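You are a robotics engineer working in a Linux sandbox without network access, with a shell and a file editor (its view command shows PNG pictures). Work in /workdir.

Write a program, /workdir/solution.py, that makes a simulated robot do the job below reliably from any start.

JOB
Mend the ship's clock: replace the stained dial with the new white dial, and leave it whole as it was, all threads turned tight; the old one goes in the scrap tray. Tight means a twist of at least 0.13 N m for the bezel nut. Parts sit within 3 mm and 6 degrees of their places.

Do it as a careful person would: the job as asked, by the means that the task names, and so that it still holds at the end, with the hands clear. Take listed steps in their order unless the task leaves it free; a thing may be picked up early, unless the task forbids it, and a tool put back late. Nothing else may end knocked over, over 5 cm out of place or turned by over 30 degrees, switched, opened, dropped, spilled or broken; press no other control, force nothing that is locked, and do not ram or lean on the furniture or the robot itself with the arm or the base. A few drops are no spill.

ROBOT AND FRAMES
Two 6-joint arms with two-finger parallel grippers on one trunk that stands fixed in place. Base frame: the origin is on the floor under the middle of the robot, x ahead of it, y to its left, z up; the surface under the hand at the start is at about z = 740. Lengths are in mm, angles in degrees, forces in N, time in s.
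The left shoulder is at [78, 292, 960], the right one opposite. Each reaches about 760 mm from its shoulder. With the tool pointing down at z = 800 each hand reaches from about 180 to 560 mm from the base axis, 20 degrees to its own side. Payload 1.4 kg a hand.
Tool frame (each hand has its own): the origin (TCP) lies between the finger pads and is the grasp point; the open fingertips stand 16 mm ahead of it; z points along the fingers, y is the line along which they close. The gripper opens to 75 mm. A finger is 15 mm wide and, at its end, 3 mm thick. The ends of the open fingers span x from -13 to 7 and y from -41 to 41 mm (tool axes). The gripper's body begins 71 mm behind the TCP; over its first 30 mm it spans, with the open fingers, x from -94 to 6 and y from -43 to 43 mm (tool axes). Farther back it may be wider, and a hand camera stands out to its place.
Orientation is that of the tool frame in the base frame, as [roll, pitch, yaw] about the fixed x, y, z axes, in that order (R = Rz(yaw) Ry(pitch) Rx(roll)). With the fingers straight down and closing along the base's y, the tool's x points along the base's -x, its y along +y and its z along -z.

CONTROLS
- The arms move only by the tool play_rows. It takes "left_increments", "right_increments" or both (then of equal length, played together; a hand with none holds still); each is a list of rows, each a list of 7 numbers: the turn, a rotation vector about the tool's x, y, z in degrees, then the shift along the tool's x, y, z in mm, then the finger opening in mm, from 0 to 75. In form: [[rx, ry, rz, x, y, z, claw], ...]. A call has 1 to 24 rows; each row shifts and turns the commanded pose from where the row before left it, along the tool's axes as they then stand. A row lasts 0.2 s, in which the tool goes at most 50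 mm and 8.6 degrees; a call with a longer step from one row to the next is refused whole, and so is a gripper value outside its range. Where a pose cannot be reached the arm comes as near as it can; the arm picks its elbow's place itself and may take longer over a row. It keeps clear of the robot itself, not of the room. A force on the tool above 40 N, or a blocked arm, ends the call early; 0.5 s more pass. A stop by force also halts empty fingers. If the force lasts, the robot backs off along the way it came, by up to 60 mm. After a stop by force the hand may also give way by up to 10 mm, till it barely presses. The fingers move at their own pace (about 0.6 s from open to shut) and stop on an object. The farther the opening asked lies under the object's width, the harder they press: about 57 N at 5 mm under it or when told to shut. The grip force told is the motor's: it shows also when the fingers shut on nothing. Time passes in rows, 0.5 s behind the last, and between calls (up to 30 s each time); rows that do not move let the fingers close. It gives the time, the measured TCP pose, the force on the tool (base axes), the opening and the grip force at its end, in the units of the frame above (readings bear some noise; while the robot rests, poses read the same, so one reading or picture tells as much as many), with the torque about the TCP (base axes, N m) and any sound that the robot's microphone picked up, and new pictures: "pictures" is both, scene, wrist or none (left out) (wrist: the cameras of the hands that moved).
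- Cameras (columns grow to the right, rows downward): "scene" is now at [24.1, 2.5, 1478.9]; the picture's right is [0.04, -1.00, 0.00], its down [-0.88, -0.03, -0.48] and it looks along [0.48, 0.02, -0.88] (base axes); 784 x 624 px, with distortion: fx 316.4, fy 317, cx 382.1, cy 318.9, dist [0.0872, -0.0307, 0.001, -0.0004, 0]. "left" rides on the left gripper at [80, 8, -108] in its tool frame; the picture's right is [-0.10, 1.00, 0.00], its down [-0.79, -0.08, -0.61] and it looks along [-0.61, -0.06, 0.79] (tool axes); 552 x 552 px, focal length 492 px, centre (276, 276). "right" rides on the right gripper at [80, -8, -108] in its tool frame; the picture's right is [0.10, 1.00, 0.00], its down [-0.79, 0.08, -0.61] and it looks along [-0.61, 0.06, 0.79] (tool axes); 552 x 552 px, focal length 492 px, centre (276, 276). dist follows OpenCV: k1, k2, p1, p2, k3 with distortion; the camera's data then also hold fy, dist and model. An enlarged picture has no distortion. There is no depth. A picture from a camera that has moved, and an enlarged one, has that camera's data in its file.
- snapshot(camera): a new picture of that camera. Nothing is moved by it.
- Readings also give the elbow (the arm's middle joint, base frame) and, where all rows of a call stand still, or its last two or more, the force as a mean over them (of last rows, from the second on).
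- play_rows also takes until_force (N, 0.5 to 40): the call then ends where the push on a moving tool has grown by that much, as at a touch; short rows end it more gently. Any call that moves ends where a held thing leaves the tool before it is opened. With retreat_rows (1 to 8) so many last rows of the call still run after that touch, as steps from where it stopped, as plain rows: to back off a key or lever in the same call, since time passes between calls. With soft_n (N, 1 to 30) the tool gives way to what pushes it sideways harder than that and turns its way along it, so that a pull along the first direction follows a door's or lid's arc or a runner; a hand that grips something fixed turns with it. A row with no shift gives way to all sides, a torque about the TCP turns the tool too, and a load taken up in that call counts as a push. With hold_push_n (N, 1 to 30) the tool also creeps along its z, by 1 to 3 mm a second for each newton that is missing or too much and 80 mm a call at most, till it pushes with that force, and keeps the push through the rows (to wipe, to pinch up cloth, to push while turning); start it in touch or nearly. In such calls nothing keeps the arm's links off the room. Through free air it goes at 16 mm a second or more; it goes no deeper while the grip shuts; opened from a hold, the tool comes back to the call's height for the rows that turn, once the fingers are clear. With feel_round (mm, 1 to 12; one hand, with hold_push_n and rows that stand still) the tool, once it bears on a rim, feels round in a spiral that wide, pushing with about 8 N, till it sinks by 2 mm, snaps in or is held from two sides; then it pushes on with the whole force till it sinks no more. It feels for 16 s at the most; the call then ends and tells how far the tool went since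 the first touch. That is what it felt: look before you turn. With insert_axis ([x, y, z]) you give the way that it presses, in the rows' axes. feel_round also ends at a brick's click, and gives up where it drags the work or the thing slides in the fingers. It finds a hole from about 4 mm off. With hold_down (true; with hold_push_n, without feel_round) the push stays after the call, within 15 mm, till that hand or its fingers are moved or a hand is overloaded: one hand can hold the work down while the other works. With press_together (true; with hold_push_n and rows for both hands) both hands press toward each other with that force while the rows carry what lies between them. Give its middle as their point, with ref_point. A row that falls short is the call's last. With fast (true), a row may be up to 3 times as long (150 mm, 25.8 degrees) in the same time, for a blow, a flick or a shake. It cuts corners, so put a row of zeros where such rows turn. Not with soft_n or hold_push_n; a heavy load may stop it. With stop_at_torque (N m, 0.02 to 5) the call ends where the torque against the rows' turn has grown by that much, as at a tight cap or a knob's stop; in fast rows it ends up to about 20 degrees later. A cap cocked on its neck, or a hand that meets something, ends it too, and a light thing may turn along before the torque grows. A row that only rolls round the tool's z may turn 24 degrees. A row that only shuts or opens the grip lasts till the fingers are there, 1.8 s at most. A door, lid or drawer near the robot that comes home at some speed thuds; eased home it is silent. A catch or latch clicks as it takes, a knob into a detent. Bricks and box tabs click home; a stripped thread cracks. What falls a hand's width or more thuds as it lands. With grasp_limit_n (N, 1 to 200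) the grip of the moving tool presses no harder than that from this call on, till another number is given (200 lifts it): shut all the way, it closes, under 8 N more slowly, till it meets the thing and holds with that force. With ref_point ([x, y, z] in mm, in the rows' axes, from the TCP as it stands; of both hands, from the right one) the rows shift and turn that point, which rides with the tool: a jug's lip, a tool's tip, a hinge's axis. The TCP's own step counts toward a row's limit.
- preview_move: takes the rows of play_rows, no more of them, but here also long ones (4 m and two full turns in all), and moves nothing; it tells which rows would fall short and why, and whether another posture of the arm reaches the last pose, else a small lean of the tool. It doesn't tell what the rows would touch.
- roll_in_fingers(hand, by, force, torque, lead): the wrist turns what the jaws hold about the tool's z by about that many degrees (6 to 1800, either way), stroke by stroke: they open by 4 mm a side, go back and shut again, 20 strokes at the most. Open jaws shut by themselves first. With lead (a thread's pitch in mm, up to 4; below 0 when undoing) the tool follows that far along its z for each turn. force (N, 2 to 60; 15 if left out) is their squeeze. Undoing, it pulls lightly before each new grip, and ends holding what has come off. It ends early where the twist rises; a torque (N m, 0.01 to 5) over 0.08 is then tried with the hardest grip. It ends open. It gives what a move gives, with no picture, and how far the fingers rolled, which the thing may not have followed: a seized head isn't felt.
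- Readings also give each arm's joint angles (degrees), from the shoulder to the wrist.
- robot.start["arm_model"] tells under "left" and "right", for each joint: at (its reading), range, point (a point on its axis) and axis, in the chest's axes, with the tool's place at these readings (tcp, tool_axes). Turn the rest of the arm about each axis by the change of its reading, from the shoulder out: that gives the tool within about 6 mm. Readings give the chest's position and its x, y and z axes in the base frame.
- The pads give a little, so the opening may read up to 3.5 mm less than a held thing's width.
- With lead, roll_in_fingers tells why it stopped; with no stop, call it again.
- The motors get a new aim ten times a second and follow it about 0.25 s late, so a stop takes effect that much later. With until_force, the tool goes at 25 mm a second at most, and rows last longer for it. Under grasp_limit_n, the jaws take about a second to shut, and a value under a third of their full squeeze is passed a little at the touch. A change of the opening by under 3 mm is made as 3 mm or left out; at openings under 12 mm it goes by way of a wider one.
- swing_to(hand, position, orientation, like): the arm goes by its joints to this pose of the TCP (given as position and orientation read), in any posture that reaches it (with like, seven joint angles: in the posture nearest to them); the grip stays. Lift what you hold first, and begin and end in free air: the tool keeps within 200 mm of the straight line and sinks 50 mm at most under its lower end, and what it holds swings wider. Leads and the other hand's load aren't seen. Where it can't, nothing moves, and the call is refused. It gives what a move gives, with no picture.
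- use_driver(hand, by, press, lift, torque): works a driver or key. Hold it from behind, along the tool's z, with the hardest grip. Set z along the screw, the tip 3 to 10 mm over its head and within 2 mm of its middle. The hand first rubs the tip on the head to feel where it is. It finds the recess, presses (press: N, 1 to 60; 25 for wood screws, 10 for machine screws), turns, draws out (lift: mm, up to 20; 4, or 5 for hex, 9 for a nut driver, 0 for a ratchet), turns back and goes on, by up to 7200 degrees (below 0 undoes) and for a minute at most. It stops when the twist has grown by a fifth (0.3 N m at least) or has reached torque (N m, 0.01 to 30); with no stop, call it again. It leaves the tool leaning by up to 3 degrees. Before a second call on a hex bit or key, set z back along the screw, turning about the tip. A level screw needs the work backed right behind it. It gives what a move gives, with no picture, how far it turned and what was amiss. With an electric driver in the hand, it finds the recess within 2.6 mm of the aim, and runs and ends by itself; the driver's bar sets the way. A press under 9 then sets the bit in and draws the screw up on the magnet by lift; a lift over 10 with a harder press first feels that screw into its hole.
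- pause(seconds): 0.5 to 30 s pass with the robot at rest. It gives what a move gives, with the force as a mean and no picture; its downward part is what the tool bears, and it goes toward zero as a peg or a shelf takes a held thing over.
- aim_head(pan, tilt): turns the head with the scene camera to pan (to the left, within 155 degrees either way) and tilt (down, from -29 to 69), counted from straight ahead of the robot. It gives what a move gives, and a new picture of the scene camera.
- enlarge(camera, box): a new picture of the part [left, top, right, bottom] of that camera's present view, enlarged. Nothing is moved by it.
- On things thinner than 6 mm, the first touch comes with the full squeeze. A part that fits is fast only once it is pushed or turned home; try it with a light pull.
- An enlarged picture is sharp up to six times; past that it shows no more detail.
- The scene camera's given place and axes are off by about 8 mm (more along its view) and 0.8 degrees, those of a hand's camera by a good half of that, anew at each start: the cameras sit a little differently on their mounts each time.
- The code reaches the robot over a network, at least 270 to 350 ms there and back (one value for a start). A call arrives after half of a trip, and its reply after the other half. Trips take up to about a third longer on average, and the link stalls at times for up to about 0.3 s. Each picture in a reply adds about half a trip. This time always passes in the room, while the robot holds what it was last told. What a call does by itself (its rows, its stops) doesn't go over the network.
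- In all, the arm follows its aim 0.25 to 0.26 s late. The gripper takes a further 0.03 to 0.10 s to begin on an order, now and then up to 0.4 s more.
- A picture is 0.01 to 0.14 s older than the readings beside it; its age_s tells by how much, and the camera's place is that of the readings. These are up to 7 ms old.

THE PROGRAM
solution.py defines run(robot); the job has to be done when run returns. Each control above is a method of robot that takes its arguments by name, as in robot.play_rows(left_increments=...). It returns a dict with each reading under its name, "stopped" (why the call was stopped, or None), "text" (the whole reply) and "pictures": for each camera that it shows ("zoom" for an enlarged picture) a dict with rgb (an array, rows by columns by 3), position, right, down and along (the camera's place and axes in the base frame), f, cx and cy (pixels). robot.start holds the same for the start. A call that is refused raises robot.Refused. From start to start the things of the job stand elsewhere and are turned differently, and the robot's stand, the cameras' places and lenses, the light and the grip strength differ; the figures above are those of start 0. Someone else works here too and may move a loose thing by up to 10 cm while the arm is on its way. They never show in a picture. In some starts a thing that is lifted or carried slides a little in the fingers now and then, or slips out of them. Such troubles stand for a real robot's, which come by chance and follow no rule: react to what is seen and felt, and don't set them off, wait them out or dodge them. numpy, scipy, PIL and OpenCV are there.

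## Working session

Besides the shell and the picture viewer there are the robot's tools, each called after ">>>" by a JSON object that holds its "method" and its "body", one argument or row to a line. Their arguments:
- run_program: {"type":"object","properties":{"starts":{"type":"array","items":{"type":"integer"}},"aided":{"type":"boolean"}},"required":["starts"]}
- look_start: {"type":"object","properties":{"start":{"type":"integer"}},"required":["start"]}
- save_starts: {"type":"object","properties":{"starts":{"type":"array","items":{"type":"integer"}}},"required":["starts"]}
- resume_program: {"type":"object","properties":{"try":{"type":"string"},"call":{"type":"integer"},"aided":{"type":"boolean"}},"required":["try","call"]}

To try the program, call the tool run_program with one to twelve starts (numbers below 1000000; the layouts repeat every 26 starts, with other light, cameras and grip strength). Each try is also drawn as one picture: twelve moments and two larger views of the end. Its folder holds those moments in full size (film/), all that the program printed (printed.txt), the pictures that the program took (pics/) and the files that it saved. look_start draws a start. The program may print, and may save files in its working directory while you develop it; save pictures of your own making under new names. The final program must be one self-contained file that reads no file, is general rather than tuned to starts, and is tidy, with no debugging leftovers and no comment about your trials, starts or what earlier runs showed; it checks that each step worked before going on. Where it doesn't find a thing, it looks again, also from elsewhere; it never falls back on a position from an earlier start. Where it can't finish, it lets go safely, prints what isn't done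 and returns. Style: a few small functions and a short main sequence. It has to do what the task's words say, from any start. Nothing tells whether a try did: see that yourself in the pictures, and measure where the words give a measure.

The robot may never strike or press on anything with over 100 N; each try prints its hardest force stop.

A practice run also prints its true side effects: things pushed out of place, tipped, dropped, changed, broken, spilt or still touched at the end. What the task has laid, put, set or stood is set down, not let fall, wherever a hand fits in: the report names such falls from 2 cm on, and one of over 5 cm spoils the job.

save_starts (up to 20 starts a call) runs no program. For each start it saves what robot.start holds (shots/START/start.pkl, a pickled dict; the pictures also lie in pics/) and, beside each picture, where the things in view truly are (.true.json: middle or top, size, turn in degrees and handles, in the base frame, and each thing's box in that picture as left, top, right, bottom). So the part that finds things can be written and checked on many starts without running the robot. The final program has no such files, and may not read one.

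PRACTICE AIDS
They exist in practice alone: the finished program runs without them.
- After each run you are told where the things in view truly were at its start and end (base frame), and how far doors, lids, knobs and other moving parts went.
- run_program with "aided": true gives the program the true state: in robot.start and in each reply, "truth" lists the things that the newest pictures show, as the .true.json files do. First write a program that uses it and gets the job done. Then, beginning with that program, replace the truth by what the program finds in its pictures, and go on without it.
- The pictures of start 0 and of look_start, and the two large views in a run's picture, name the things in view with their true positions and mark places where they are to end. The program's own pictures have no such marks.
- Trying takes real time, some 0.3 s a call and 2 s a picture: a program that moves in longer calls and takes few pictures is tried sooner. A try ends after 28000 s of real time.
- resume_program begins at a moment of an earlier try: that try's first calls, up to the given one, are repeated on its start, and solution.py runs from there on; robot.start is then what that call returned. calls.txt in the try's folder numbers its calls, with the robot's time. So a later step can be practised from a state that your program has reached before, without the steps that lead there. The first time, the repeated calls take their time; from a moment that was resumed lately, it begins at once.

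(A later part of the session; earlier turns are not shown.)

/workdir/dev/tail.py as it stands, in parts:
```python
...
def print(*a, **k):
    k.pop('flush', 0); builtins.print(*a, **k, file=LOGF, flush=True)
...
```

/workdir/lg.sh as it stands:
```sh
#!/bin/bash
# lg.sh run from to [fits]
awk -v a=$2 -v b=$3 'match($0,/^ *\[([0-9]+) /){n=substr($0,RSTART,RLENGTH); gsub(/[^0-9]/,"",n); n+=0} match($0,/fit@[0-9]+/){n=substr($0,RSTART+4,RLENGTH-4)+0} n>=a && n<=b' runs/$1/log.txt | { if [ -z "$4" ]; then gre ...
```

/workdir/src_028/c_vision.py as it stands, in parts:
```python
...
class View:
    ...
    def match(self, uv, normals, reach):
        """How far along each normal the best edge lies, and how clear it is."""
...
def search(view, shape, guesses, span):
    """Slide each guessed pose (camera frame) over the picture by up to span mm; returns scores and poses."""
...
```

```bash
cd /workdir; W=200 ./lg.sh 028_start16 556 588 1 | cut -c1-180; echo; W=200 ./lg.sh 028_start1 668 696 | cut -c1-180;  W=200 ./lg.sh 028_start16 66 76 | cut -c1-200
```

```text
 fit@556 q=0.60 n=95 [-0.01 -0.02 0. -0. -0.01 0.04]
 fit@557 q=0.78 n=649 [-0.03 -0. 0.02 0.01 -0.01 0.03 -0. 0.03 0.05]
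 fit@557 q=0.77 n=651 [-0.14 0.03 0.46 0.01 0.02 -0. -0.07 0.03 -0.02]
 fit@559 q=0.60 n=95 [-0.02 -0. 0. -0. 0.01 0.03]
 fit@560 q=0.76 n=686 [-0. -0.01 0.01 0.15 0. 0.01 -0.01 -0.02 -0. ]
 fit@560 q=0.76 n=685 [0.07 -0.68 0.56 0.07 0.02 -0. -0.05 0.02 -0.02]
[560] guide bezel nut rel[1.3 -1.23 13.32 0.58 -0.74 -165.97] h=13.3 tip [534.37 126.4 96.94] head -19.0 z [24.1 -8.72] aim-read [0.64 -0.2 -0.08] F [-1.0, 0.6, -0.9] w 18.3 54.1
 fit@562 q=0.62 n=95 [-0. -0.02 -0. -0. -0.04 0.05]
 fit@563 q=0.73 n=667 [0. 0.01 0.01 -0.07 -0. 0.03 -0.02 -0. -0.02]
 fit@563 q=0.74 n=667 [-0.02 0.45 0.24 -0.03 0.03 -0. -0.07 0.01 -0.01]
[563] guide bezel nut rel[-0.38 -0.48 8.2 0.08 0.01 -166.36] h=8.2 tip [535.21 127.97 91.86] head -19.3 z [24.53 -8.53] aim-read [1.2 0.02 1.64] F [0.5, -0.9, -0.6] w 18.3 54.4
 fit@565 q=0.62 n=95 [0.03 0.01 0.01 -0. 0.06 -0.06]
 fit@566 q=0.75 n=648 [0. 0.01 0.02 0.02 -0.01 0.03 -0.05 -0. -0.03]
 fit@566 q=0.74 n=649 [0.02 0.03 0.64 0.02 0.03 -0.02 -0.13 0.04 -0.03]
[566] guide bezel nut rel[0.73 1.6 8.97 0.37 0.35 -166. ] h=9.0 tip [537.23 126.74 92.65] head -19.0 z [24.73 -8.6 ] aim-read [-0.35 0.45 0.21] F [-0.5, 0.1, 0.1] w 18.3 53.9
[566] hover bezel nut rel[0.73 1.6 8.97 0.37 0.35 -166. ] h=9.0 tip [537.23 126.74 92.65] head -19.0 z [24.73 -8.6 ] aim-read [-0.35 0.45 0.21] F [-0.5, 0.1, 0.1] w 18.3 53.9
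 fit@569 q=0.64 n=95 [-0. -0.03 -0. -0. -0. -0.01]
 fit@570 q=0.71 n=532 [0.01 0.02 -0. -0.16 0. -0.01 -0.07 0.04 -0.05]
 fit@570 q=0.71 n=531 [0.12 0.95 -0. -0.07 0.03 -0.03 -0.13 0.02 -0.01]
[570] guide bezel nut rel[-1.58 4.44 4.03 0.11 1.69 -166. ] h=4.0 tip [540.19 128.84 87.77] head -19.0 z [25.53 -8.39] aim-read [-4.02 0.05 -3.55] F [-0.7, 1.0, 0.2] w 18.3 54.1
 fit@573 q=0.67 n=95 [0.07 -0. 0.02 -0. 0.07 0.04]
 fit@574 q=0.72 n=585 [-0.02 -0.02 0.03 0.17 0.01 0.03 -0.08 -0.1 0.08]
 fit@574 q=0.73 n=585 [-0.07 -0.63 0.97 0.08 0.05 -0.03 -0.18 -0.08 0.03]
[574] guide bezel nut rel[4.29 5.85 -1.28 1.62 2.02 -166.27] h=-1.3 tip [541.24 122.89 82.51] head -19.4 z [25.75 -9.52] aim-read [-6.15 3.43 -5.36] F [-0.1, 0.5, 0.6] w 18.3 54.1
[574] lower bezel nut -> True rel[4.29 5.85 -1.28 1.62 2.02 -166.27] h=-1.3 tip [541.24 122.89 82.51] head -19.4 z [25.75 -9.52] aim-read [-6.15 3.43 -5.36] F [-0.1, 0.5, 0.6] w 18
[576] release bezel nut
 fit@577 q=0.73 n=626 [-0.02 0.01 0.03 0. -0.02 0.08 0.05 0.03 -0.01]
 fit@577 q=0.74 n=627 [-0.05 0.28 0.75 0. 0.04 0.02 -0.06 0.02 -0.02]
 fit@578 q=0.14 n=139 [0. -0.66 -1.81 -0.98 0.68 -0.38]
[578] gauge bezel nut -> None tip [539.93 123.03 96.89] head -18.5 z [25.74 -9.32] aim-read [1.82 0.95 4.47] F [-0.2, 0.0, -0.9] w 30.2 0.0
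screw_on: the bezel nut does not sit right
 fit@581 q=0.99 n=105 [1.87 -0.93 -6.38 -0.01 0.17 0.42]
 fit@582 q=0.88 n=1281 [-0.4 0.33 0.89 0.05 -0.24 0.5 -0.61 0.57 0.1 ]
 fit@584 q=0.87 n=1063 [0.02 0.03 0.04 -0.06 0.02 0.09 0.07 -0.06 -0.1 ]
 fit@585 q=0.22 n=123 [0. -0.23 0.23 -4.16 -0.02 -0.04]
[585] gauge bezel nut -> None tip [501.06 138.15 143.2 ] head -27.5 z [4.62 -2.53] aim-read [0.79 0.7 -3.65] F [-6.62, 2.06, -1.26] w 75.0 0.2
 fit@587 q=0.41 n=128 [0. 43.01 -11.09 0.8 -0.07 -0.02]
 fit@587 q=0.54 n=160 [-59.38 -1.66 -41.69 0.24 1.77 1.12]
 fit@587 q=0.68 n=155 [-120.24 14.69 -3.02 0.02 0.16 -0.06]
 fit@587 q=0.37 n=177 [-0. 47.01 -12.28 0.75 -0.56 -2.03]
 fit@587 q=0.30 n=128 [0. -25. -34.81 -0.44 -0.59 0.5 ]
 fit@587 q=0.58 n=160 [0.38 -25.23 -34.89 -1.34 -1.12 6.34]
 fit@587 q=0.55 n=158 [63.05 -27.07 2.69 -2.52 -0.33 0.1 ]
 fit@587 q=0.27 n=176 [0.01 -28.69 -20.43 -2.69 1.63 -0.83]
[587] visit bezel nut -> True
[587] SEEK bezel nut [551.73 121.57 749.91] yaw -20 tilt 90 ASTRAY [('bezel nut', [520, 8, 822], -103, 0), ('bezel nut', [605, 111, 750], 153, 90), ('bezel nut', [333, 40, 746], 69
screw_on: no grip serves for the bezel nut

[668] guide bezel nut rel[0.64 -0.48 7.4 1.41 -0.03 -78.54] h=7.4 tip [501.89 -6.97 91.29] head 30.2 z [21.23 11.11] aim-read [-0.25 -1.61 0.54] F [0.8, 0.0, 0.4] w 18.5 57.3
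[668] hover bezel nut rel[0.64 -0.48 7.4 1.41 -0.03 -78.54] h=7.4 tip [501.89 -6.97 91.29] head 30.2 z [21.23 11.11] aim-read [-0.25 -1.61 0.54] F [0.8, 0.0, 0.4] w 18.5 57.3
[672] guide bezel nut rel[-4.76 5.33 2.47 1.51 1.83 -78.99] h=2.5 tip [509.2 -4.07 86.39] head 30.1 z [22.66 11.94] aim-read [-6.13 -4.45 -3.38] F [-1.4, -1.5, -0.5] w 18.5 56.6
[672] lower bezel nut -> True rel[-4.76 5.33 2.47 1.51 1.83 -78.99] h=2.5 tip [509.2 -4.07 86.39] head 30.1 z [22.66 11.94] aim-read [-6.13 -4.45 -3.38] F [-1.4, -1.5, -0.5] w 18.5
[674] release bezel nut
[676] gauge bezel nut -> None tip [511.31 -3.26 101.47] head 29.5 z [22.69 11.36] aim-read [-0.34 -1.12 4.95] F [-1.2, -1.1, -0.7] w 30.4 0.0
screw_on: the bezel nut does not sit right
[684] gauge bezel nut -> None tip [451.22 30.89 142.36] head -29.1 z [4.62 -2.97] aim-read [0.7 0.42 -2.94] F [-5.42, 3.43, -1.28] w 74.9 0.1
[687] visit bezel nut -> False
[690] visit bezel nut -> False
[694] visit bezel nut -> True
[694] SEEK bezel nut [488.52 -49.82 756.86] yaw 35 tilt 87 ASTRAY [('bezel nut', [490, -45, 750], -144, 90), ('bezel nut', [474, 195, 746], -51, 0), ('bezel nut', [359, 72, 746], 2
screw_on: the bezel nut is not in its place
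 [71 play_rows] stopped in row 6 (left hand): the held thing left the tool
unscrew: stopped in row 6 (left hand): the held thing left the tool
```

```bash
cd /workdir; python ov.py 028_start15 4 400 49 60 62 68; cp tmp/a.png tmp/b.png;  python ov.py 028_start16 4 400 565 568 571 574 577 580 587 620; python -c "
import cv2,numpy as np
a=cv2.imread('tmp/b.png');b=cv2.imread('tmp/a.png');cv2.imwrite('tmp/a.png',np.vstack([a,b]))"
```

```text
Traceback (most recent call last):
  File "<string>", line 3, in <module>
    a=cv2.imread('tmp/b.png');b=cv2.imread('tmp/a.png');cv2.imwrite('tmp/a.png',np.vstack([a,b]))
                                                                                ~~~~~~~~~^^^^^^^
ValueError: all the input array dimensions except for the concatenation axis must match exactly, but along dimension 1, the array at index 0 has size 1200 and the array at index 1 has size 1600
```

View /workdir/tmp/a.png

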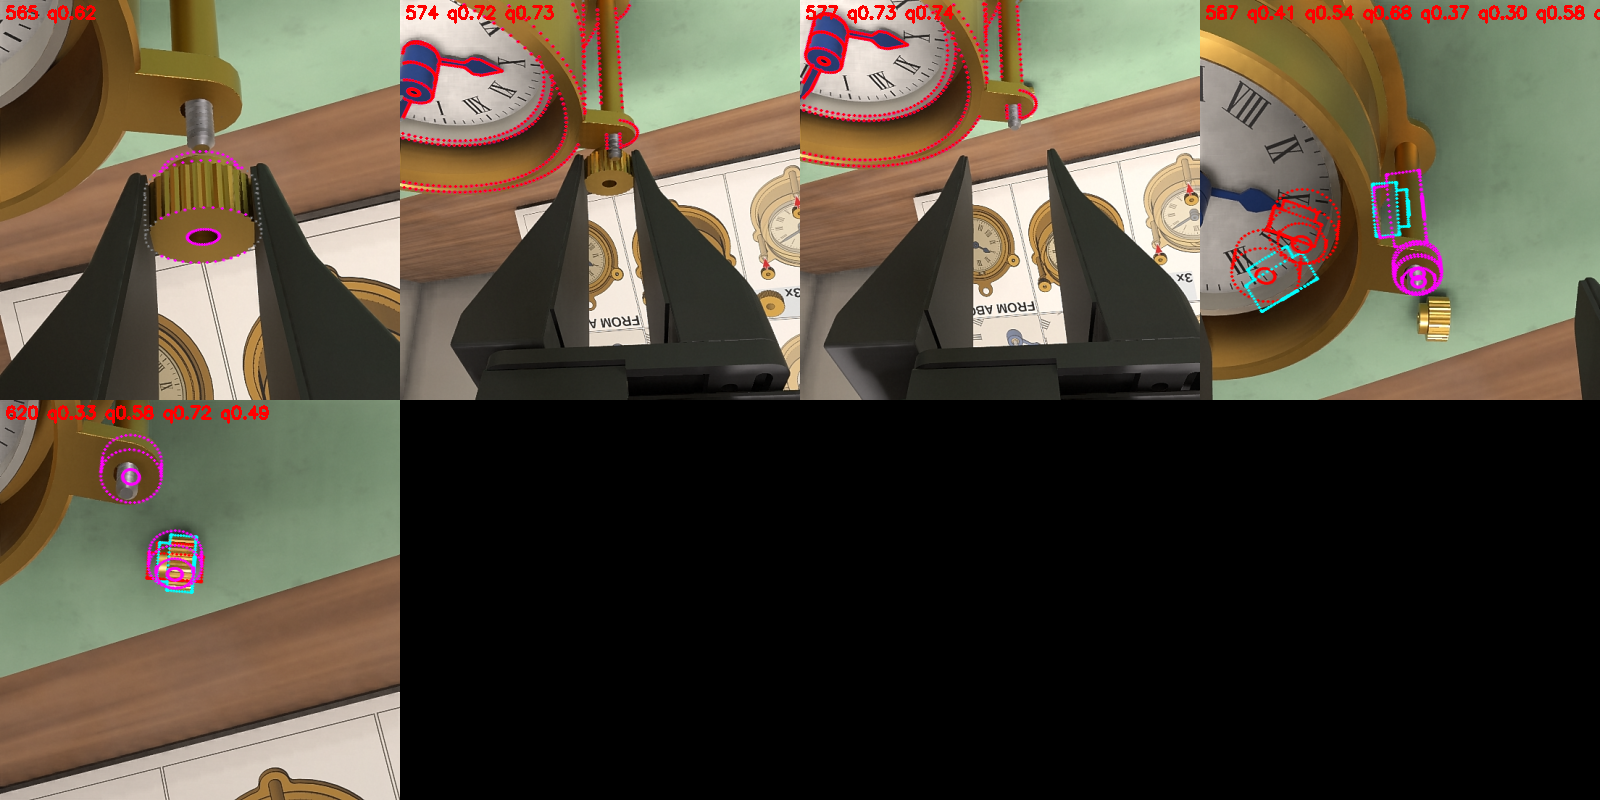

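```bash
cd /workdir; cat > dev/lows.py <<'E'
import re,glob,sys,numpy as np
f=lambda s:np.array([float(x) for x in s.split()])
for run in sorted(sum((glob.glob('runs/%s_start*'%a) for a in sys.argv[2:]),[])):
    L=[l for l in open(run+'/log.txt') if 'fit@' not in l]; o=None
    for l in L:
        m=re.search(r'\] (hover|guide|lower) (.*?) (-> \w+ )?rel\[(.*?)\] h=(\S+) tip \[(.*?)\] head (\S+) z \[(.*?)\] aim-read \[(.*?)\]',l)
        if not m: continue
        rel=f(m.group(4)); z=f(m.group(8)); lean=np.linalg.norm(z); ar=f(m.group(9)); tip=f(m.group(6))
        if m.group(1)=='hover': o=[]; t0=tip; u=z/max(lean,1e-3); name=m.group(2); l0=lean
        if o is None: continue
        if m.group(1)!='lower': o.append('h%.1f o%.1f a%+.1f p%+.1f'%(float(m.group(5)),np.hypot(*rel[:2]),(tip-t0)[:2]@u,ar[2]))
        else:
            if l0>=float(sys.argv[1]): print(run[5:].replace('start',''),name,'L%.0f'%l0,' | '.join(o),m.group(3))
            o=None
E
python dev/lows.py 7 025 026 027 028 | cut -c1-220
```

```text
025_12 bezel nut L16 h7.4 o0.6 a+0.0 p+2.6 | h-0.5 o1.1 a+0.2 p+1.8 -> True 
025_14 bezel nut L7 h8.6 o1.6 a+0.0 p-0.3 | h1.4 o1.8 a-1.6 p-1.3 -> True 
027_1 minute hand L8 h9.6 o1.6 a+0.0 p+2.2 | h2.5 o0.6 a-1.4 p+0.5 -> True 
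027_1 bezel nut L24 h5.8 o0.8 a+0.0 p+0.5 | h5.8 o3.6 a+3.7 p-7.7 | h6.0 o6.6 a+6.8 p-13.0 -> False 
027_1 bezel nut L24 h6.0 o0.2 a+0.0 p+0.5 | h0.4 o1.6 a-1.5 p-2.9 -> True 
027_1 bezel nut L25 h8.6 o1.0 a+0.0 p+4.8 | h1.2 o0.3 a+0.9 p+3.5 -> True 
027_13 white dial L24 h21.6 o0.5 a+0.0 p+5.1 | h13.3 o0.6 a+0.9 p+4.9 | h3.2 o0.5 a+0.1 p+6.0 | h0.3 o1.5 a+1.0 p+3.4 -> True 
027_13 bezel nut L16 h9.1 o0.8 a+0.0 p+4.7 | h-0.6 o2.2 a+2.1 p+5.7 -> True 
027_17 hour hand L8 h17.6 o0.8 a+0.0 p-0.3 | h8.7 o0.6 a-0.6 p-0.5 | h2.2 o0.2 a-0.2 p-2.5 -> True 
027_17 bezel nut L23 h4.9 o1.1 a+0.0 p+2.3 | h0.1 o1.0 a+0.6 p-0.4 -> True 
027_21 white dial L14 h21.7 o0.7 a+0.0 p+5.4 | h14.0 o1.3 a-1.4 p+5.8 | h4.5 o0.7 a-2.7 p+6.0 | h1.5 o1.6 a-1.0 p+1.7 -> True 
027_21 bezel nut L16 h7.8 o0.8 a+0.0 p+3.6 | h-0.3 o0.6 a-0.4 p+3.0 -> True 
028_1 minute hand L8 h7.5 o0.4 a+0.0 p-1.3 | h2.5 o0.8 a-0.9 p-5.2 -> True 
028_1 minute hand L9 h7.4 o0.4 a+0.0 p-2.5 | h4.7 o1.4 a-0.6 p-8.9 | h4.7 o1.6 a-0.1 p-15.6 -> False 
028_1 minute hand L8 h8.0 o0.6 a+0.0 p-3.1 | h4.8 o0.9 a-0.1 p-8.7 | h4.8 o1.4 a-0.9 p-16.0 -> False 
028_1 minute hand L7 h7.5 o0.5 a+0.0 p-1.3 | h1.8 o1.0 a+1.2 p-4.6 -> True 
028_1 bezel nut L24 h7.5 o1.5 a+0.0 p+1.2 | h6.2 o4.2 a+2.2 p-5.8 | h6.1 o5.9 a+4.0 p-12.1 -> False 
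028_1 bezel nut L24 h7.4 o0.8 a+0.0 p+0.5 | h2.5 o7.1 a+7.8 p-3.4 -> True 
028_16 minute hand L8 h8.7 o1.3 a+0.0 p+4.3 | h2.7 o0.6 a+0.3 p+1.7 -> True 
028_16 bezel nut L21 h7.4 o0.5 a+0.0 p+3.6 | h-0.4 o0.4 a+0.1 p+2.6 -> True 
028_16 bezel nut L26 h8.0 o0.8 a+0.0 p+0.3 | h4.2 o4.3 a+3.5 p-4.4 | h4.2 o5.6 a+4.8 p-11.6 -> False 
028_16 bezel nut L26 h9.0 o1.8 a+0.0 p+0.2 | h4.0 o4.7 a+2.1 p-3.5 | h-1.3 o7.3 a+5.1 p-5.4 -> True 
028_52 white dial L23 h20.7 o0.4 a+0.0 p+1.0 | h11.1 o0.3 a-0.1 p+1.5 | h2.4 o0.5 a-0.4 p+1.7 | h0.5 o1.2 a+1.4 p-1.6 -> True 
028_55 bezel nut L16 h7.4 o0.4 a+0.0 p+3.1 | h-0.4 o0.7 a+0.2 p+1.9 -> True 
028_56 hour hand L9 h18.4 o0.5 a+0.0 p-0.6 | h8.4 o0.8 a-0.9 p+0.8 | h1.6 o0.1 a-0.5 p-1.4 -> True 
028_61 bezel L9 h25.2 o11.0 a+0.0 p-11.7 | h23.4 o11.2 a+0.4 p-19.1 | h23.2 o11.3 a+0.5 p-25.4 -> False 
```

```bash
cd /workdir; python dev/lows.py 0 025 026 027 028 > tmp/lows.txt; python - <<'E'
import re,collections,numpy as np
D=collections.defaultdict(list)
for l in open('tmp/lows.txt'):
    m=re.match(r'\S+ (.*) L(\d+) (.*) -> (\w+)',l); o=[float(x) for x in re.findall(r' o(\S+)',m.group(3))]
    D[m.group(1),m.group(4)].append((o[-1],max(o),len(o)-1))
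for k,v in sorted(D.items()): v=np.array(v); print(k,len(v),'final o',np.sort(v[:,0])[-6:],'max o',np.sort(v[:,1])[-6:],'steps',np.bincount(v[:,2].astype(int)))
E
grep False tmp/lows.txt | grep -v "L2[0-9]" | cut -c1-200;  W=200 ./lg.sh 028_start61 321 420 | cut -c1-210 | grep -v "lift rows" | head -50
```

```text
('bezel', 'False') 22 final o [ 3.2  3.8  3.8  3.9  6.8 11.3] max o [ 3.2  3.8  3.8  3.9  6.8 11.3] steps [ 0  0 12  7  3]
('bezel', 'True') 20 final o [0.6 0.6 0.6 0.6 0.9 1.8] max o [1.8 1.9 1.9 2.3 2.3 2.3] steps [ 0  0  9 10  1]
('bezel nut', 'False') 6 final o [2.4 4.4 4.7 5.6 5.9 6.6] max o [2.8 4.4 4.9 5.6 5.9 6.6] steps [0 0 6]
('bezel nut', 'True') 55 final o [1.8 2.  2.2 2.8 7.1 7.3] max o [2.1 2.2 2.8 2.8 7.1 7.3] steps [ 0 54  1]
('hour hand', 'True') 23 final o [0.4 0.4 0.5 0.5 0.8 1. ] max o [1.2 1.2 1.5 1.6 1.9 2.4] steps [ 0  0 22  1]
('minute hand', 'False') 2 final o [1.4 1.6] max o [1.4 1.6] steps [0 0 2]
('minute hand', 'True') 22 final o [0.7 0.7 0.8 0.8 1.  1.4] max o [1.  1.2 1.3 1.3 1.4 1.6] steps [ 0 21  0  1]
('white dial', 'False') 5 final o [0.2 0.3 0.6 0.7 2.6] max o [0.8 1.4 1.4 1.6 2.6] steps [0 0 0 0 5]
('white dial', 'True') 27 final o [1.1 1.1 1.2 1.5 1.5 1.6] max o [1.9 2.  2.  2.  2.2 2.5] steps [ 0  0  6 20  1]
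025_14 bezel nut L2 h5.2 o4.9 a+0.0 p-1.6 | h5.0 o4.8 a+0.0 p-9.3 | h4.9 o4.7 a+0.0 p-15.7 -> False 
025_14 bezel nut L3 h7.2 o4.3 a+0.0 p-1.5 | h4.7 o4.4 a+0.1 p-7.8 | h4.5 o4.4 a+0.2 p-15.3 -> False 
027_1 white dial L0 h20.1 o0.8 a+0.0 p+3.1 | h13.9 o0.5 a-1.1 p+1.7 | h4.3 o0.8 a-0.7 p+3.0 | h2.4 o0.4 a-0.5 p-1.4 | h2.7 o0.3 a-0.4 p-6.2 -> False 
027_13 bezel L4 h20.5 o0.4 a+0.0 p+9.8 | h19.6 o5.9 a+3.2 p+5.0 | h20.3 o6.8 a+3.5 p-1.2 -> False 
027_13 bezel L5 h19.4 o1.0 a+0.0 p+11.4 | h12.8 o0.5 a-0.4 p+11.6 | h6.0 o0.9 a-0.5 p+11.9 | h5.3 o1.3 a-0.5 p+3.2 -> False 
027_13 bezel L5 h23.7 o1.3 a+0.0 p+12.2 | h21.7 o2.0 a+0.9 p+13.8 | h22.3 o3.0 a+0.9 p+12.5 -> False 
027_21 bezel L4 h18.3 o1.9 a+0.0 p+15.2 | h12.7 o0.9 a+0.6 p+14.3 | h6.7 o1.1 a+0.7 p+13.4 | h4.9 o1.2 a+0.8 p+8.1 -> False 
027_21 bezel L5 h20.2 o0.4 a+0.0 p+14.4 | h15.1 o0.8 a+0.3 p+12.7 | h8.0 o1.0 a+0.2 p+13.5 | h5.3 o1.3 a+0.0 p+8.8 | h6.3 o2.0 a+0.3 p+5.4 -> False 
027_21 bezel L5 h18.3 o1.1 a+0.0 p+13.6 | h10.4 o0.3 a+0.1 p+14.6 | h4.8 o0.9 a+0.3 p+13.9 | h5.8 o1.4 a+0.5 p+5.9 -> False 
027_21 bezel L5 h18.9 o0.5 a+0.0 p+15.1 | h11.1 o0.1 a-0.5 p+15.3 | h5.6 o1.1 a+0.2 p+14.4 | h4.7 o1.6 a+0.2 p+7.1 -> False 
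027_21 bezel L2 h19.2 o0.7 a+0.0 p+12.0 | h13.8 o0.5 a-0.4 p+9.4 | h6.3 o0.8 a-0.2 p+10.1 | h5.0 o1.2 a-0.1 p+3.7 -> False 
027_21 bezel L3 h17.4 o0.3 a+0.0 p+10.9 | h11.3 o0.5 a+0.3 p+10.1 | h3.5 o0.8 a+0.3 p+10.4 | h4.5 o1.1 a+0.4 p+4.3 | h5.1 o1.3 a+0.4 p+0.9 -> False 
027_21 bezel L4 h19.8 o0.3 a+0.0 p+11.1 | h15.0 o0.6 a-0.2 p+9.3 | h6.3 o1.1 a-0.0 p+10.2 | h7.0 o2.1 a-0.0 p+2.0 -> False 
027_21 bezel L3 h19.5 o0.7 a+0.0 p+11.3 | h13.0 o0.7 a+0.3 p+11.0 | h6.4 o0.9 a+0.1 p+11.3 | h5.6 o1.5 a+0.2 p+4.0 -> False 
027_21 bezel L3 h20.2 o0.0 a+0.0 p+11.9 | h13.7 o0.5 a-0.1 p+10.4 | h5.0 o0.3 a-0.4 p+11.6 | h3.5 o0.8 a-0.3 p+7.2 | h4.2 o1.0 a-0.4 p+2.2 -> False 
027_6 bezel L2 h17.7 o1.5 a+0.0 p+6.5 | h16.7 o3.1 a+3.2 p+2.7 | h16.9 o3.9 a+3.3 p-0.2 -> False 
028_1 white dial L1 h19.6 o1.4 a+0.0 p+2.0 | h12.6 o1.2 a+1.1 p+1.0 | h4.1 o0.8 a-1.7 p+0.7 | h2.5 o0.5 a-0.8 p-2.8 | h3.5 o0.2 a-1.1 p-8.6 -> False 
028_1 minute hand L9 h7.4 o0.4 a+0.0 p-2.5 | h4.7 o1.4 a-0.6 p-8.9 | h4.7 o1.6 a-0.1 p-15.6 -> False 
028_1 minute hand L8 h8.0 o0.6 a+0.0 p-3.1 | h4.8 o0.9 a-0.1 p-8.7 | h4.8 o1.4 a-0.9 p-16.0 -> False 
028_1 bezel L2 h19.4 o0.8 a+0.0 p+8.5 | h16.9 o2.7 a+2.8 p+3.1 | h17.7 o3.2 a+3.2 p-4.0 -> False 
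028_1 bezel L2 h19.5 o0.3 a+0.0 p+6.1 | h16.4 o1.7 a+1.5 p+1.4 | h17.3 o3.8 a+3.0 p-6.3 -> False 
028_1 bezel L3 h18.6 o0.3 a+0.0 p+7.3 | h16.6 o2.1 a+1.2 p+2.1 | h14.7 o3.8 a+2.2 p-1.8 -> False 
028_1 bezel L3 h21.2 o1.9 a+0.0 p+7.1 | h19.0 o1.8 a+1.3 p+1.9 | h19.5 o2.3 a+1.5 p-5.3 -> False 
028_16 white dial L1 h22.6 o0.1 a+0.0 p+6.8 | h15.4 o1.4 a-1.0 p+6.0 | h6.5 o0.5 a-0.6 p+6.8 | h2.7 o0.5 a-0.6 p+4.3 | h2.7 o0.6 a-0.7 p-1.2 -> False 
028_24 white dial L1 h20.0 o1.0 a+0.0 p-0.9 | h12.5 o0.7 a-2.0 p-1.6 | h3.6 o1.1 a+0.1 p-0.7 | h4.5 o2.6 a-0.1 p-5.3 | h4.7 o2.6 a+0.1 p-8.5 -> False 
028_55 white dial L2 h22.7 o1.4 a+0.0 p+2.7 | h12.9 o1.6 a-0.4 p+5.7 | h6.5 o1.0 a+1.1 p+4.2 | h3.6 o0.4 a+0.7 p+1.0 | h4.3 o0.7 a+0.8 p-5.2 -> False 
028_57 bezel nut L0 h6.5 o0.1 a+0.0 p+1.0 | h4.4 o2.8 a+0.7 p-5.6 | h4.3 o2.4 a+0.5 p-12.9 -> False 
028_61 bezel L9 h25.2 o11.0 a+0.0 p-11.7 | h23.4 o11.2 a+0.4 p-19.1 | h23.2 o11.3 a+0.5 p-25.4 -> False 
028_61 bezel L4 h24.9 o0.5 a+0.0 p-11.7 | h24.7 o0.4 a+0.2 p-19.0 | h28.2 o0.3 a+0.3 p-24.4 -> False 
028_61 bezel L6 h26.6 o0.3 a+0.0 p-10.3 | h26.5 o0.3 a+0.0 p-18.5 | h26.6 o0.2 a+0.1 p-23.5 -> False 
028_61 bezel L7 h26.7 o0.2 a+0.0 p-13.6 | h26.5 o0.2 a+0.2 p-21.5 | h26.7 o0.2 a+0.1 p-26.4 -> False 
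028_61 bezel L6 h30.1 o2.1 a+0.0 p-24.4 | h29.6 o1.7 a-0.1 p-32.1 | h29.4 o1.5 a-0.1 p-37.9 -> False 
[321] gauge minute hand -> [0.1 -0.12 -0.26 0.03 0.41 -0.26] tip [402.42 45.61 71.67] head -25.5 z [-0.45 0.4 ] aim-read [0.97 -1.73 4.67] F [-0.6, 0.1, -0.8] w 22.8 0.0
[321] DONE [('clock case', [407, 48, 783], -48, 0), ('minute hand', [418, 38, 800], -48, 0)] [403.77 45.21 796. 0. 0. -17.82]
[321] STEP 10 install bezel
[331] take bezel rel[-74.24 147.01 -46.06 0.57 -0.25 74.04] h=-45.6 tip [424.48 241.46 24.19] head 41.6 z [1.91 0.07] aim-read [0.26 -0.03 0.02] F [-1.38, 0.36, -0.21] w 5.7 53.8
[333] lift bezel rel[-82.12 144.1 -20.98 1.38 0.48 73.86] h=-19.9 tip [417.41 245.06 50.27] head 41.5 z [1.39 0.93] aim-read [6.71 -4.3 7.45] F [-2.0, -0.7, -2.8] w 5.7 54.2
[340] guide bezel rel[1.86 3.29 41.21 0.22 -1.34 0.44] h=42.3 tip [446.19 87.3 113.23] head -44.1 z [0.64 -2.07] aim-read [-6.5 -2.66 -19.98] F [-0.6, 0.8, 6.7] w 5.7 54.3
[343] guide bezel rel[2.52 3.44 41.46 -0.98 -1.56 1.5 ] h=42.8 tip [446.83 87.65 112.54] head -44.0 z [1.14 -1.39] aim-read [-10.61 -2.71 -38.94] F [6.6, -1.4, 14.7] w 5.7 54.6
[346] guide bezel rel[2.83 3.19 38.22 -1.7 -0.84 1.36] h=39.7 tip [448.13 88.83 110.38] head -44.5 z [2.66 0.16] aim-read [-16.62 -4.39 -56.94] F [0.9, 1.9, 18.7] w 6.1 54.3
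[346] hover bezel rel[2.83 3.19 38.22 -1.7 -0.84 1.36] h=39.7 tip [448.13 88.83 110.38] head -44.5 z [2.66 0.16] aim-read [-16.62 -4.39 -56.94] F [0.9, 1.9, 18.7] w 6.1 54.3
 [348 play_rows] stopped in row 9 (left hand): the held thing left the tool
install: stopped in row 9 (left hand): the held thing left the tool
[355] gauge bezel -> [-0.63 0.35 -3.16 -0.08 -0.2 1.15] tip [404.66 43.52 136.8 ] head -36.6 z [3.96 -3.6 ] aim-read [-0.12 1.68 4.15] F [-3.86, 2.61, -0.84] w 74.9 0.1
[355] SEEK bezel [403.85 45.24 784. ] yaw -48 tilt 0 home [('glazed bezel', [412, 42, 826], -108, 180), ('bezel nut', [324, -48, 746], 72, 0), ('bezel nut', [287, 85, 746], 85, 0), ('bezel nut', [296,
 [360 play_rows] stops so far: 1, the hardest at 40 N | stopped in row 4 (left hand): the force on the tool passed its limit at 40 N (the readings are from after the stop)
install: stopped in row 4 (left hand): the force on the tool passed its limit at 40 N (the readings are from after the stop)
 [361 play_rows] stops so far: 1, the hardest at 40 N
 [362 play_rows] stops so far: 1, the hardest at 40 N
 [365 play_rows] stops so far: 1, the hardest at 40 N
 [366 play_rows] stops so far: 1, the hardest at 40 N
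[367] visit scrap tray -> True
 [368 play_rows] stops so far: 1, the hardest at 40 N
[369] visit stained dial -> True
 [370 play_rows] stops so far: 1, the hardest at 40 N
[371] visit bezel nut -> True
 [372 play_rows] stops so far: 1, the hardest at 40 N
 [373 play_rows] stops so far: 1, the hardest at 40 N
[374] visit bezel nut -> True
 [375 play_rows] stops so far: 1, the hardest at 40 N
 [376 play_rows] stops so far: 1, the hardest at 40 N
[377] visit bezel nut -> True
 [378 play_rows] stops so far: 1, the hardest at 40 N
 [379 play_rows] stops so far: 1, the hardest at 40 N
 [382 play_rows] stops so far: 1, the hardest at 40 N
[384] gauge bezel -> [-0.53 0.14 -3.32 -0.2 -0.01 0.96] tip [403.4 44.42 140.28] head -36.4 z [4.56 -3.22] aim-read [1.04 0.97 0.59] F [-0.92, 0.59, -0.22] w 74.5 0.1
[384] SEEK bezel [403.58 45.45 784. ] yaw -48 tilt 0 home [('glazed bezel', [412, 41, 826], -108, 180), ('bezel nut', [324, -48, 746], 72, 0), ('bezel nut', [287, 85, 746], 85, 0), ('bezel nut', [296,
 [385 play_rows] stops so far: 1, the hardest at 40 N
 [387 play_rows] stops so far: 1, the hardest at 40 N
 [389 play_rows] stops so far: 1, the hardest at 40 N
 [390 play_rows] stops so far: 1, the hardest at 40 N
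 [391 play_rows] stops so far: 1, the hardest at 40 N
[391] take bezel rel[-0.01 0.05 -0. 0. -0. 0. ] h=-0.0 tip [432.55 94.71 80.3 ] head -34.7 z [-0.49 -0.14] aim-read [1.41 -0.83 -16.31] F [-0.3, -0.32, 6.35] w 8.0 53.7
 [392 play_rows] stops so far: 1, the hardest at 40 N
 [393 play_rows] stops so far: 1, the hardest at 40 N
[393] lift bezel rel[-1.79 2.45 20.67 0.64 0.35 0.13] h=21.2 tip [432.87 97.27 101.68] head -34.5 z [-0.26 0.55] aim-read [-0.75 -3.37 10.49] F [-1.1, 0.1, -2.6] w 8.0 53.6
install: the bezel is not in the fingers
 [395 play_rows] stops so far: 1, the hardest at 40 N
 [396 play_rows] stops so far: 1, the hardest at 40 N
[396] lift bezel rel[-3.16 4.89 42.47 0.93 0.83 -0.07] h=43.3 tip [433.99 99.46 123.89] head -34.8 z [-0.37 1.11] aim-read [-1.66 -3.03 11.07] F [0.1, 0.2, -3.5] w 8.0 53.4
 [397 play_rows] stops so far: 1, the hardest at 40 N
 [398 play_rows] stops so far: 1, the hardest at 40 N
```

```bash
cd /workdir; grep -E "fit@" runs/028_start15/log.txt | awk '{print $1,$2}' | sed -n '25,75p' | tr '\n' ' '; python ov.py 028_start15 4 400 60 62 r62 70; cp tmp/a.png tmp/b.png;  W=160 ./lg.sh 028_start1 694 730 1 | grep -v visit | cut -c1-150 | grep -vE "fit@(69[89]|70|71[0-6])" | head -40; W=160 ./lg.sh 028_start61 103 122 1 | cut -c1-170 | head -40
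```

```text
fit@49 q=0.32 fit@53 q=0.99 fit@54 q=0.89 fit@56 q=0.90 fit@57 q=0.29 fit@60 q=0.50 fit@60 q=0.61 fit@60 q=0.95 fit@60 q=0.41 fit@60 q=0.32 fit@60 q=0.54 fit@60 q=0.60 fit@60 q=0.36 fit@62 q=0.48 fit@66 q=0.99 fit@67 q=0.90 fit@70 q=0.99 fit@73 q=0.78 fit@76 q=0.42 fit@76 q=0.49 fit@76 q=0.92 fit@76 q=0.48 fit@76 q=0.30 fit@76 q=0.30 fit@76 q=0.48 fit@76 q=0.24 fit@78 q=0.49 fit@81 q=0.37 fit@81 q=0.48 fit@81 q=0.93 fit@81 q=0.45 fit@81 q=0.36 fit@81 q=0.36 fit@81 q=0.41 fit@81 q=0.20 fit@83 q=0.43 fit@86 q=0.48 fit@86 q=0.50 fit@86 q=0.92 fit@86 q=0.49 fit@86 q=0.35 fit@86 q=0.36 fit@86 q=0.43 fit@86 q=0.31 fit@88 q=0.44 fit@92 q=0.99 fit@93 q=0.91 fit@96 q=1.00 fit@99 q=0.82 fit@102 q=0.39 fit@102 q=0.52  fit@694 q=0.43 n=123 [0.01 -13.2 -7.78 -2.92 -0.05 0. ]
 fit@694 q=0.53 n=158 [-42.83 -16.68 -10.36 -1.32 -1.63 2.4 ]
 fit@694 q=0.83 n=159 [-135.48 -18.87 0.18 6.97 -2.2 -1.58]
 fit@694 q=0.47 n=176 [0.01 -11.3 -6.32 -3.63 0.5 -0.6 ]
[694] SEEK bezel nut [488.52 -49.82 756.86] yaw 35 tilt 87 ASTRAY [('bezel nut', [490, -45, 750], -144, 90), ('bezel nut', [474, 195, 746], -51, 0), (
 fit@696 q=0.51 n=156 [0.72 -0.48 -1.24 -0.26 2.51 1.81]
screw_on: the bezel nut is not in its place
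[714] SEEK bezel nut [489.47 -48.71 753.5 ] yaw 34 tilt 87 ASTRAY [('bezel nut', [490, -45, 750], -144, 90), ('bezel nut', [474, 195, 746], -51, 0), (
screw_on: no grip serves for the bezel nut
[716] SEEK bezel nut [487.93 -49.17 755.99] yaw 35 tilt 86 ASTRAY [('bezel nut', [490, -45, 750], -144, 90), ('bezel nut', [474, 195, 746], -51, 0), (
 fit@718 q=0.57 n=156 [1.34 -0.21 0.6 -0.15 3.56 2.59]
 fit@720 q=0.55 n=153 [0.34 0.41 -0.69 -0.33 0.1 0.08]
[723] touch tip [490.84 -52.76 11.85] head 51.8 z [6.89 16.46] aim-read [2.36 -1.85 -13.84] F [-2.6, -2.6, 6.0] w 30.4 0.2
[724] take bezel nut rel[43.63 -1.07 -60.81 32.7 108.71 107.86] h=-60.8 tip [489.24 -51.51 11.29] head 51.9 z [6.52 16.88] aim-read [3.66 -2.65 -13.34
[725] lift rows 9 [45.47 -1.27 -44.77 32.28 108.16 107.42] h=-44.8 F [0.9, 1.3, -0.9]
[725] lift bezel nut rel[45.47 -1.27 -44.77 32.28 108.16 107.42] h=-44.8 tip [488.34 -53.28 27.36] head 51.4 z [6.29 16.29] aim-read [1.44 0.57 5.88] 
 fit@726 q=0.41 n=76 [-21.25 -1.67 3.39 0.01 -0.33 -0.08]
 fit@726 q=0.34 n=67 [3.8 -2.17 8.45 5.06 -7.36 -6.01]
screw_on: the bezel nut is not in the fingers
 fit@729 q=0.40 n=123 [0. 8.3 4.36 -0.18 -0.1 0.02]
 fit@729 q=0.54 n=160 [125.57 -19.31 40.14 1.64 -2.76 0.28]
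 fit@729 q=0.87 n=152 [16.66 1.26 7.87 0.99 -0.14 -0.19]
 fit@729 q=0.34 n=176 [-0.01 8.62 4.77 1.97 2.88 1.22]
[729] SEEK bezel nut [486.16 -41.15 750.89] yaw 53 tilt 90 ASTRAY [('bezel nut', [488, -38, 750], -126, 90), ('bezel nut', [474, 195, 746], -51, 0), (
screw_on: no grip serves for the bezel nut
 fit@103 q=0.88 n=123 [-0.01 0.37 -1.98 3.38 -0.04 0.37]
[103] DONE [('clock case', [407, 48, 783], -48, 0), ('bezel nut', [324, -48, 746], 72, 0), ('bezel nut', [287, 85, 746], 85, 0), ('bezel nut', [296, -13, 746], 
[103] STEP 3 take_off bezel
 fit@106 q=0.83 n=925 [0.04 -0.09 -0.02 0.08 0.08 -0.22 -0.19 -0.33 0.01]
 fit@108 q=0.84 n=836 [0.05 -0.02 -0.04 -0.13 0.03 -0.03 0.05 -0.02 -0.1 ]
[111] take bezel rel[-0.25 0.46 0. 0. -0. 0. ] h=0.0 tip [421.54 100.75 70.8 ] head -19.4 z [0.35 0.2 ] aim-read [-1.21 0.17 -3.91] F [2.25, -0.97, 0.81] w 5.7 
[112] lift rows 7 [-2.41 0.47 8.35 0.04 0.73 -0.8 ] h=9.0 F [-0.4, -0.6, -4.6]
[113] lift rows 18 [-1.99 0.6 19.89 0.24 0.38 -0.7 ] h=20.2 F [7.8, -5.8, -2.9]
[113] lift bezel rel[-1.99 0.6 19.89 0.24 0.38 -0.7 ] h=20.2 tip [421.17 101.7 91.07] head -20.1 z [0.28 0.64] aim-read [0.91 0.11 10.5 ] F [7.8, -5.8, -2.9] w 
 fit@114 q=0.61 n=144 [2.29 0.91 2.05 0.71 1.93 -0.9 ]
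 [115 play_rows] stopped in row 6 (left hand): the held thing left the tool
take_off: stopped in row 6 (left hand): the held thing left the tool
 fit@117 q=0.33 n=290 [7.92 12.45 43.78 -13.03 0.16 0.04]
 fit@117 q=0.47 n=280 [0.01 -7.05 -23.49 43.54 5. 37.29]
 fit@117 q=0.56 n=285 [-39.82 1.19 4.89 -0.09 0.47 0.49]
 fit@117 q=0.55 n=282 [-0. -26.02 -16.01 32.85 5.3 39.11]
 fit@117 q=0.74 n=292 [54.5 -0.83 0.21 1.38 -0.52 0.48]
 fit@117 q=0.42 n=294 [0. -5.66 -13.77 38.27 5.52 36.85]
 fit@117 q=0.50 n=311 [-53.94 -1.77 -3.75 1.23 -0.56 0.07]
 fit@117 q=0.53 n=239 [0.04 5.97 25.17 -35.93 -1.56 5.09]
 fit@117 q=0.66 n=245 [-60.52 -0.06 -0.05 -0.3 0.09 -1.4 ]
 fit@117 q=0.35 n=403 [0.03 -5.11 4.68 1.22 36.55 36.82]
 fit@117 q=0.35 n=377 [-44.79 -0.84 1.99 3.37 0.45 0.14]
 fit@117 q=0.37 n=279 [0.01 11.43 10.99 44.07 11.02 35.51]
 fit@117 q=0.45 n=297 [3.57 -2.21 -4.63 -3.78 -0.48 0.82]
 fit@117 q=0.54 n=278 [-0.1 -3.04 23.53 32.6 5.67 37.12]
 fit@117 q=0.76 n=293 [54.35 -3.7 -0.03 -0.13 -0.74 2.13]
[117] visit bezel -> False
 fit@119 q=0.50 n=399 [-49.3 2.35 -1.59 13.66 -0.65 -0.22]
 fit@119 q=0.55 n=324 [-0.06 -4.02 -1.1 -25.14 -37.11 -26.64]
 fit@119 q=0.55 n=320 [-15.56 -0.07 -0.1 0.01 -0.38 0.46]
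 fit@119 q=0.37 n=401 [0.14 -22.26 -8.85 -41.69 3.22 -0.69]
 fit@119 q=0.49 n=392 [-39.12 0.36 -1.33 -6.33 -1.55 2.23]
 fit@119 q=0.43 n=316 [-0.19 -20.12 -15.62 -22.54 11.18 -38.29]
 fit@119 q=0.44 n=323 [-0.92 -1.76 -3.76 2.84 -1. -1.53]
 fit@119 q=0.36 n=407 [0.02 -2.68 -23.1 -9.3 16.41 18.67]
 fit@119 q=0.37 n=389 [-26.98 1.06 -1.89 3.15 -0.8 -0.01]
 fit@119 q=0.43 n=357 [-0.37 20.97 12.17 -14.98 4.71 5.17]
 fit@119 q=0.47 n=341 [19.48 0.03 -0.07 0.5 -0.28 -0.08]
 fit@119 q=0.46 n=322 [0.03 8.97 23.89 -34.03 -33.61 -9.51]
```

View /workdir/tmp/b.png

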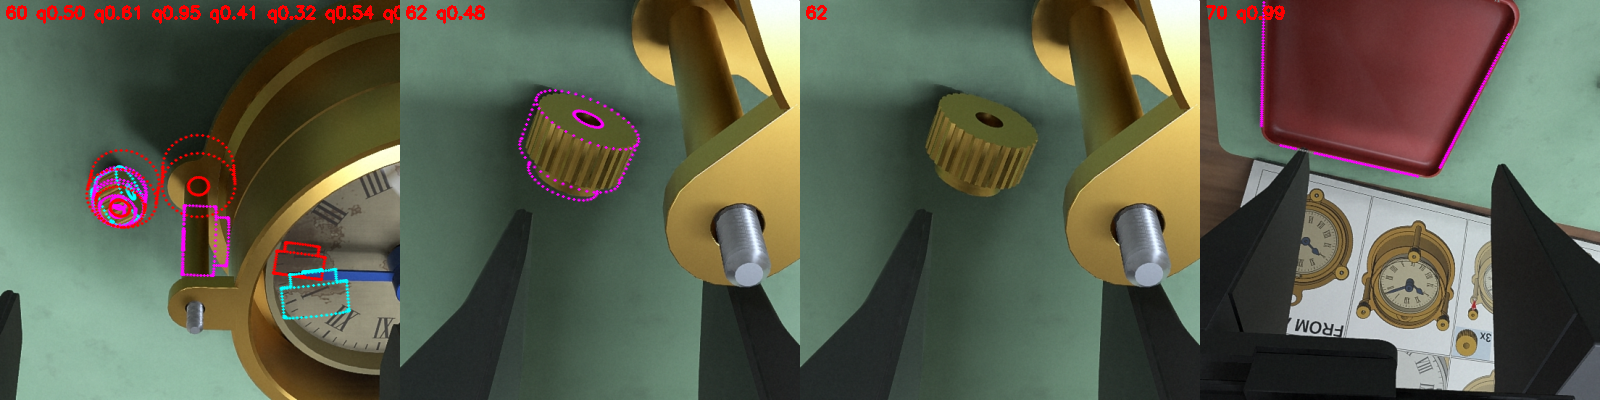

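```bash
cd /workdir; grep -E "SEEK bezel \[|STEP (3|4|10) " runs/028_start61/log.txt | head -5 | cut -c1-170; W=160 ./lg.sh 028_start61 117 127 1 | grep -E "fit@12[0-9]|visit" | cut -c1-100 | head -20;  python ov.py 028_start61 4 400 r117 121 123 r123 326 r326 r334 r352
```

```text
[103 327s 1184r] STEP 3 take_off bezel
[123 427s 1418r] SEEK bezel [463.04 198.45 739.62] yaw -8 tilt 1  [('glazed bezel', [465, 202, 756], -21, 180), ('bezel nut', [324, -48, 746], 72, 0), ('bezel nut', [287,
[123 427s 1418r] STEP 4 take_off minute hand
[321 818s 3033r] STEP 10 install bezel
[355 888s 3273r] SEEK bezel [403.85  45.24 784.  ] yaw -48 tilt 0 home [('glazed bezel', [412, 42, 826], -108, 180), ('bezel nut', [324, -48, 746], 72, 0), ('bezel nut', 
[117] visit bezel -> False
[119] visit bezel -> False
 fit@123 q=0.83 n=340 [30.96 -12.2 -2.14 -0.38 0.33 -0.39]
[123] visit bezel -> True
 fit@125 q=0.87 n=920 [0.04 0. -0.02 -0.08 -0. 0.03 0.09 -0.06 -0.11]
 fit@127 q=0.85 n=854 [0.03 -0.06 -0.06 -0.23 0.07 -0.11 0.06 -0.21 -0.07]
```

View /workdir/tmp/a.png

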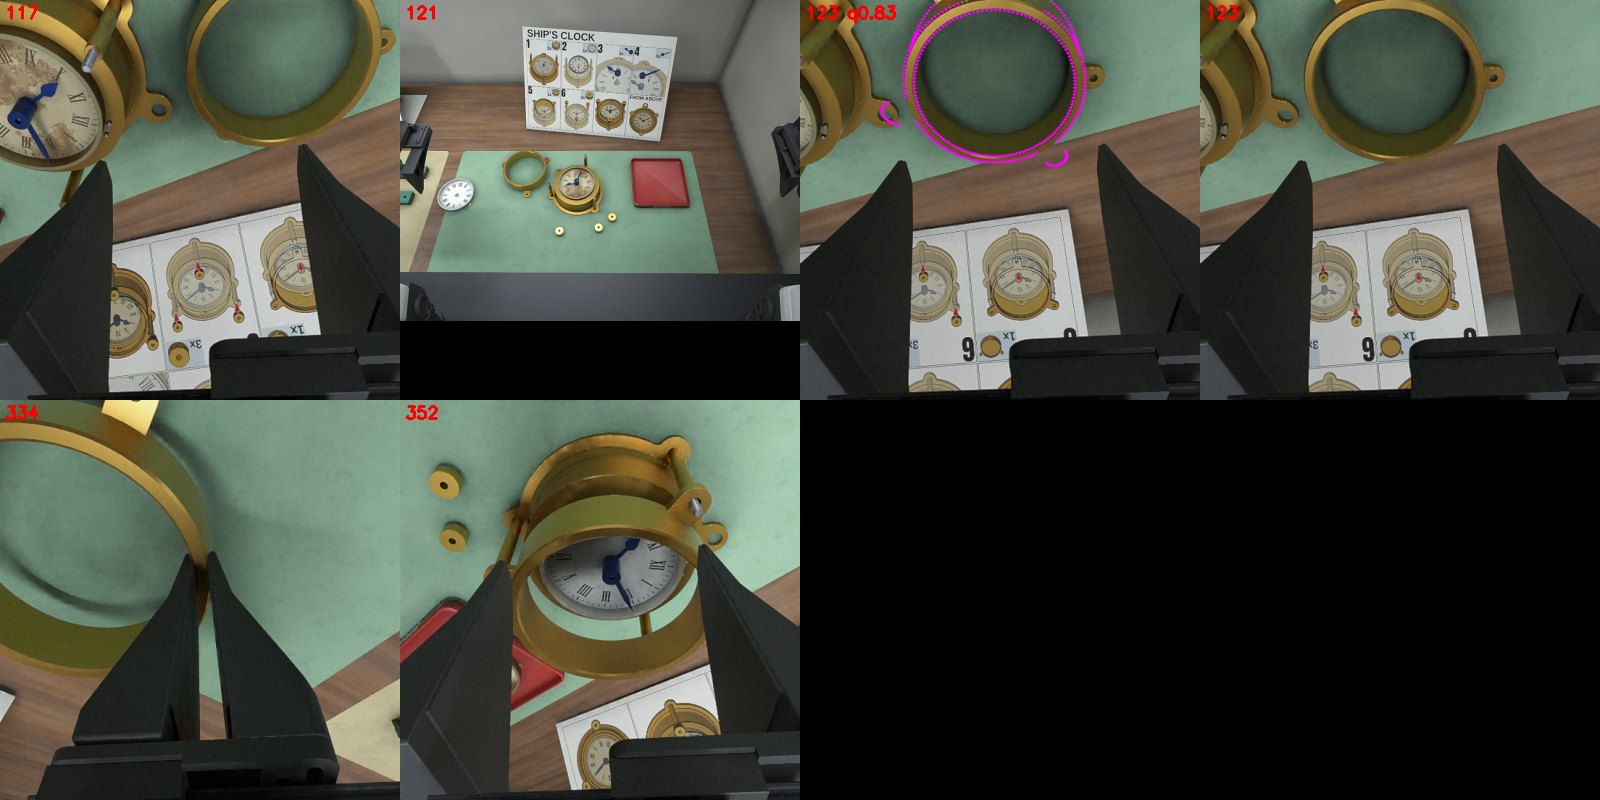

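```bash
cd /workdir; for r in runs/02[1-8]_start*/; do [ -f $r/log.txt ] || continue; awk -v r=$(basename $r) '/STEP/{s=$6" "$7" "$8} /^[a-z_]+: .*(left the tool|not in the fingers)/{if(!p){p=1; printf "%s | %s | %s", r, s, substr($0,index($0,": ")+2,28)}} /SEEK/{if(p==1){p=2; i=index($0,"yaw"); print " -> " substr($0,i,28)}} /STEP/{if(p==1)print ""; p=0} END{if(p==1)print ""}' $r/log.txt; done; ls -d runs/02[1-8]_start* | wc -l
```

```text
021_start3 | unscrew bezel nut | stopped in row 4 (left hand)
021_start4 | install white dial | the white dial is not in the
021_start6 | unscrew bezel nut | stopped in row 24 (left hand
021_start6 | install white dial | stopped in row 6 (right hand
022_start3 |  | the bezel nut is not in the  -> yaw -84 tilt 180 13 180 []
024_start20 | unscrew bezel nut | the bezel nut is not in the  -> yaw -26 tilt 0 home [('bezel
025_start15 | unscrew bezel nut | the bezel nut is not in the  -> yaw -78 tilt 0  [('bezel nut
025_start19 | take_off minute hand | stopped in row 9 (left hand) -> yaw -94 tilt 0 home [('minut
027_start13 | install bezel  | stopped in row 3 (left hand) -> yaw -90 tilt 0 home [('glaze
027_start19 | unscrew bezel nut | stopped in row 7 (right hand -> yaw -126 tilt 0 home [('beze
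028_start1 | install bezel  | stopped in row 7 (left hand) -> yaw -105 tilt 8 ASTRAY [('gl
028_start1 | screw_on bezel nut | the bezel nut is not in the  -> yaw 53 tilt 90 ASTRAY [('bez
028_start15 | unscrew bezel nut | the bezel nut is not in the  -> yaw -108 tilt 91 ASTRAY [('b
028_start16 | unscrew bezel nut | stopped in row 6 (left hand) -> yaw -94 tilt 0 home [('bezel
028_start61 | take_off bezel  | stopped in row 6 (left hand) -> yaw -8 tilt 1  [('glazed bez
028_start61 | install bezel  | stopped in row 9 (left hand) -> yaw -48 tilt 0 home [('glaze
48
```

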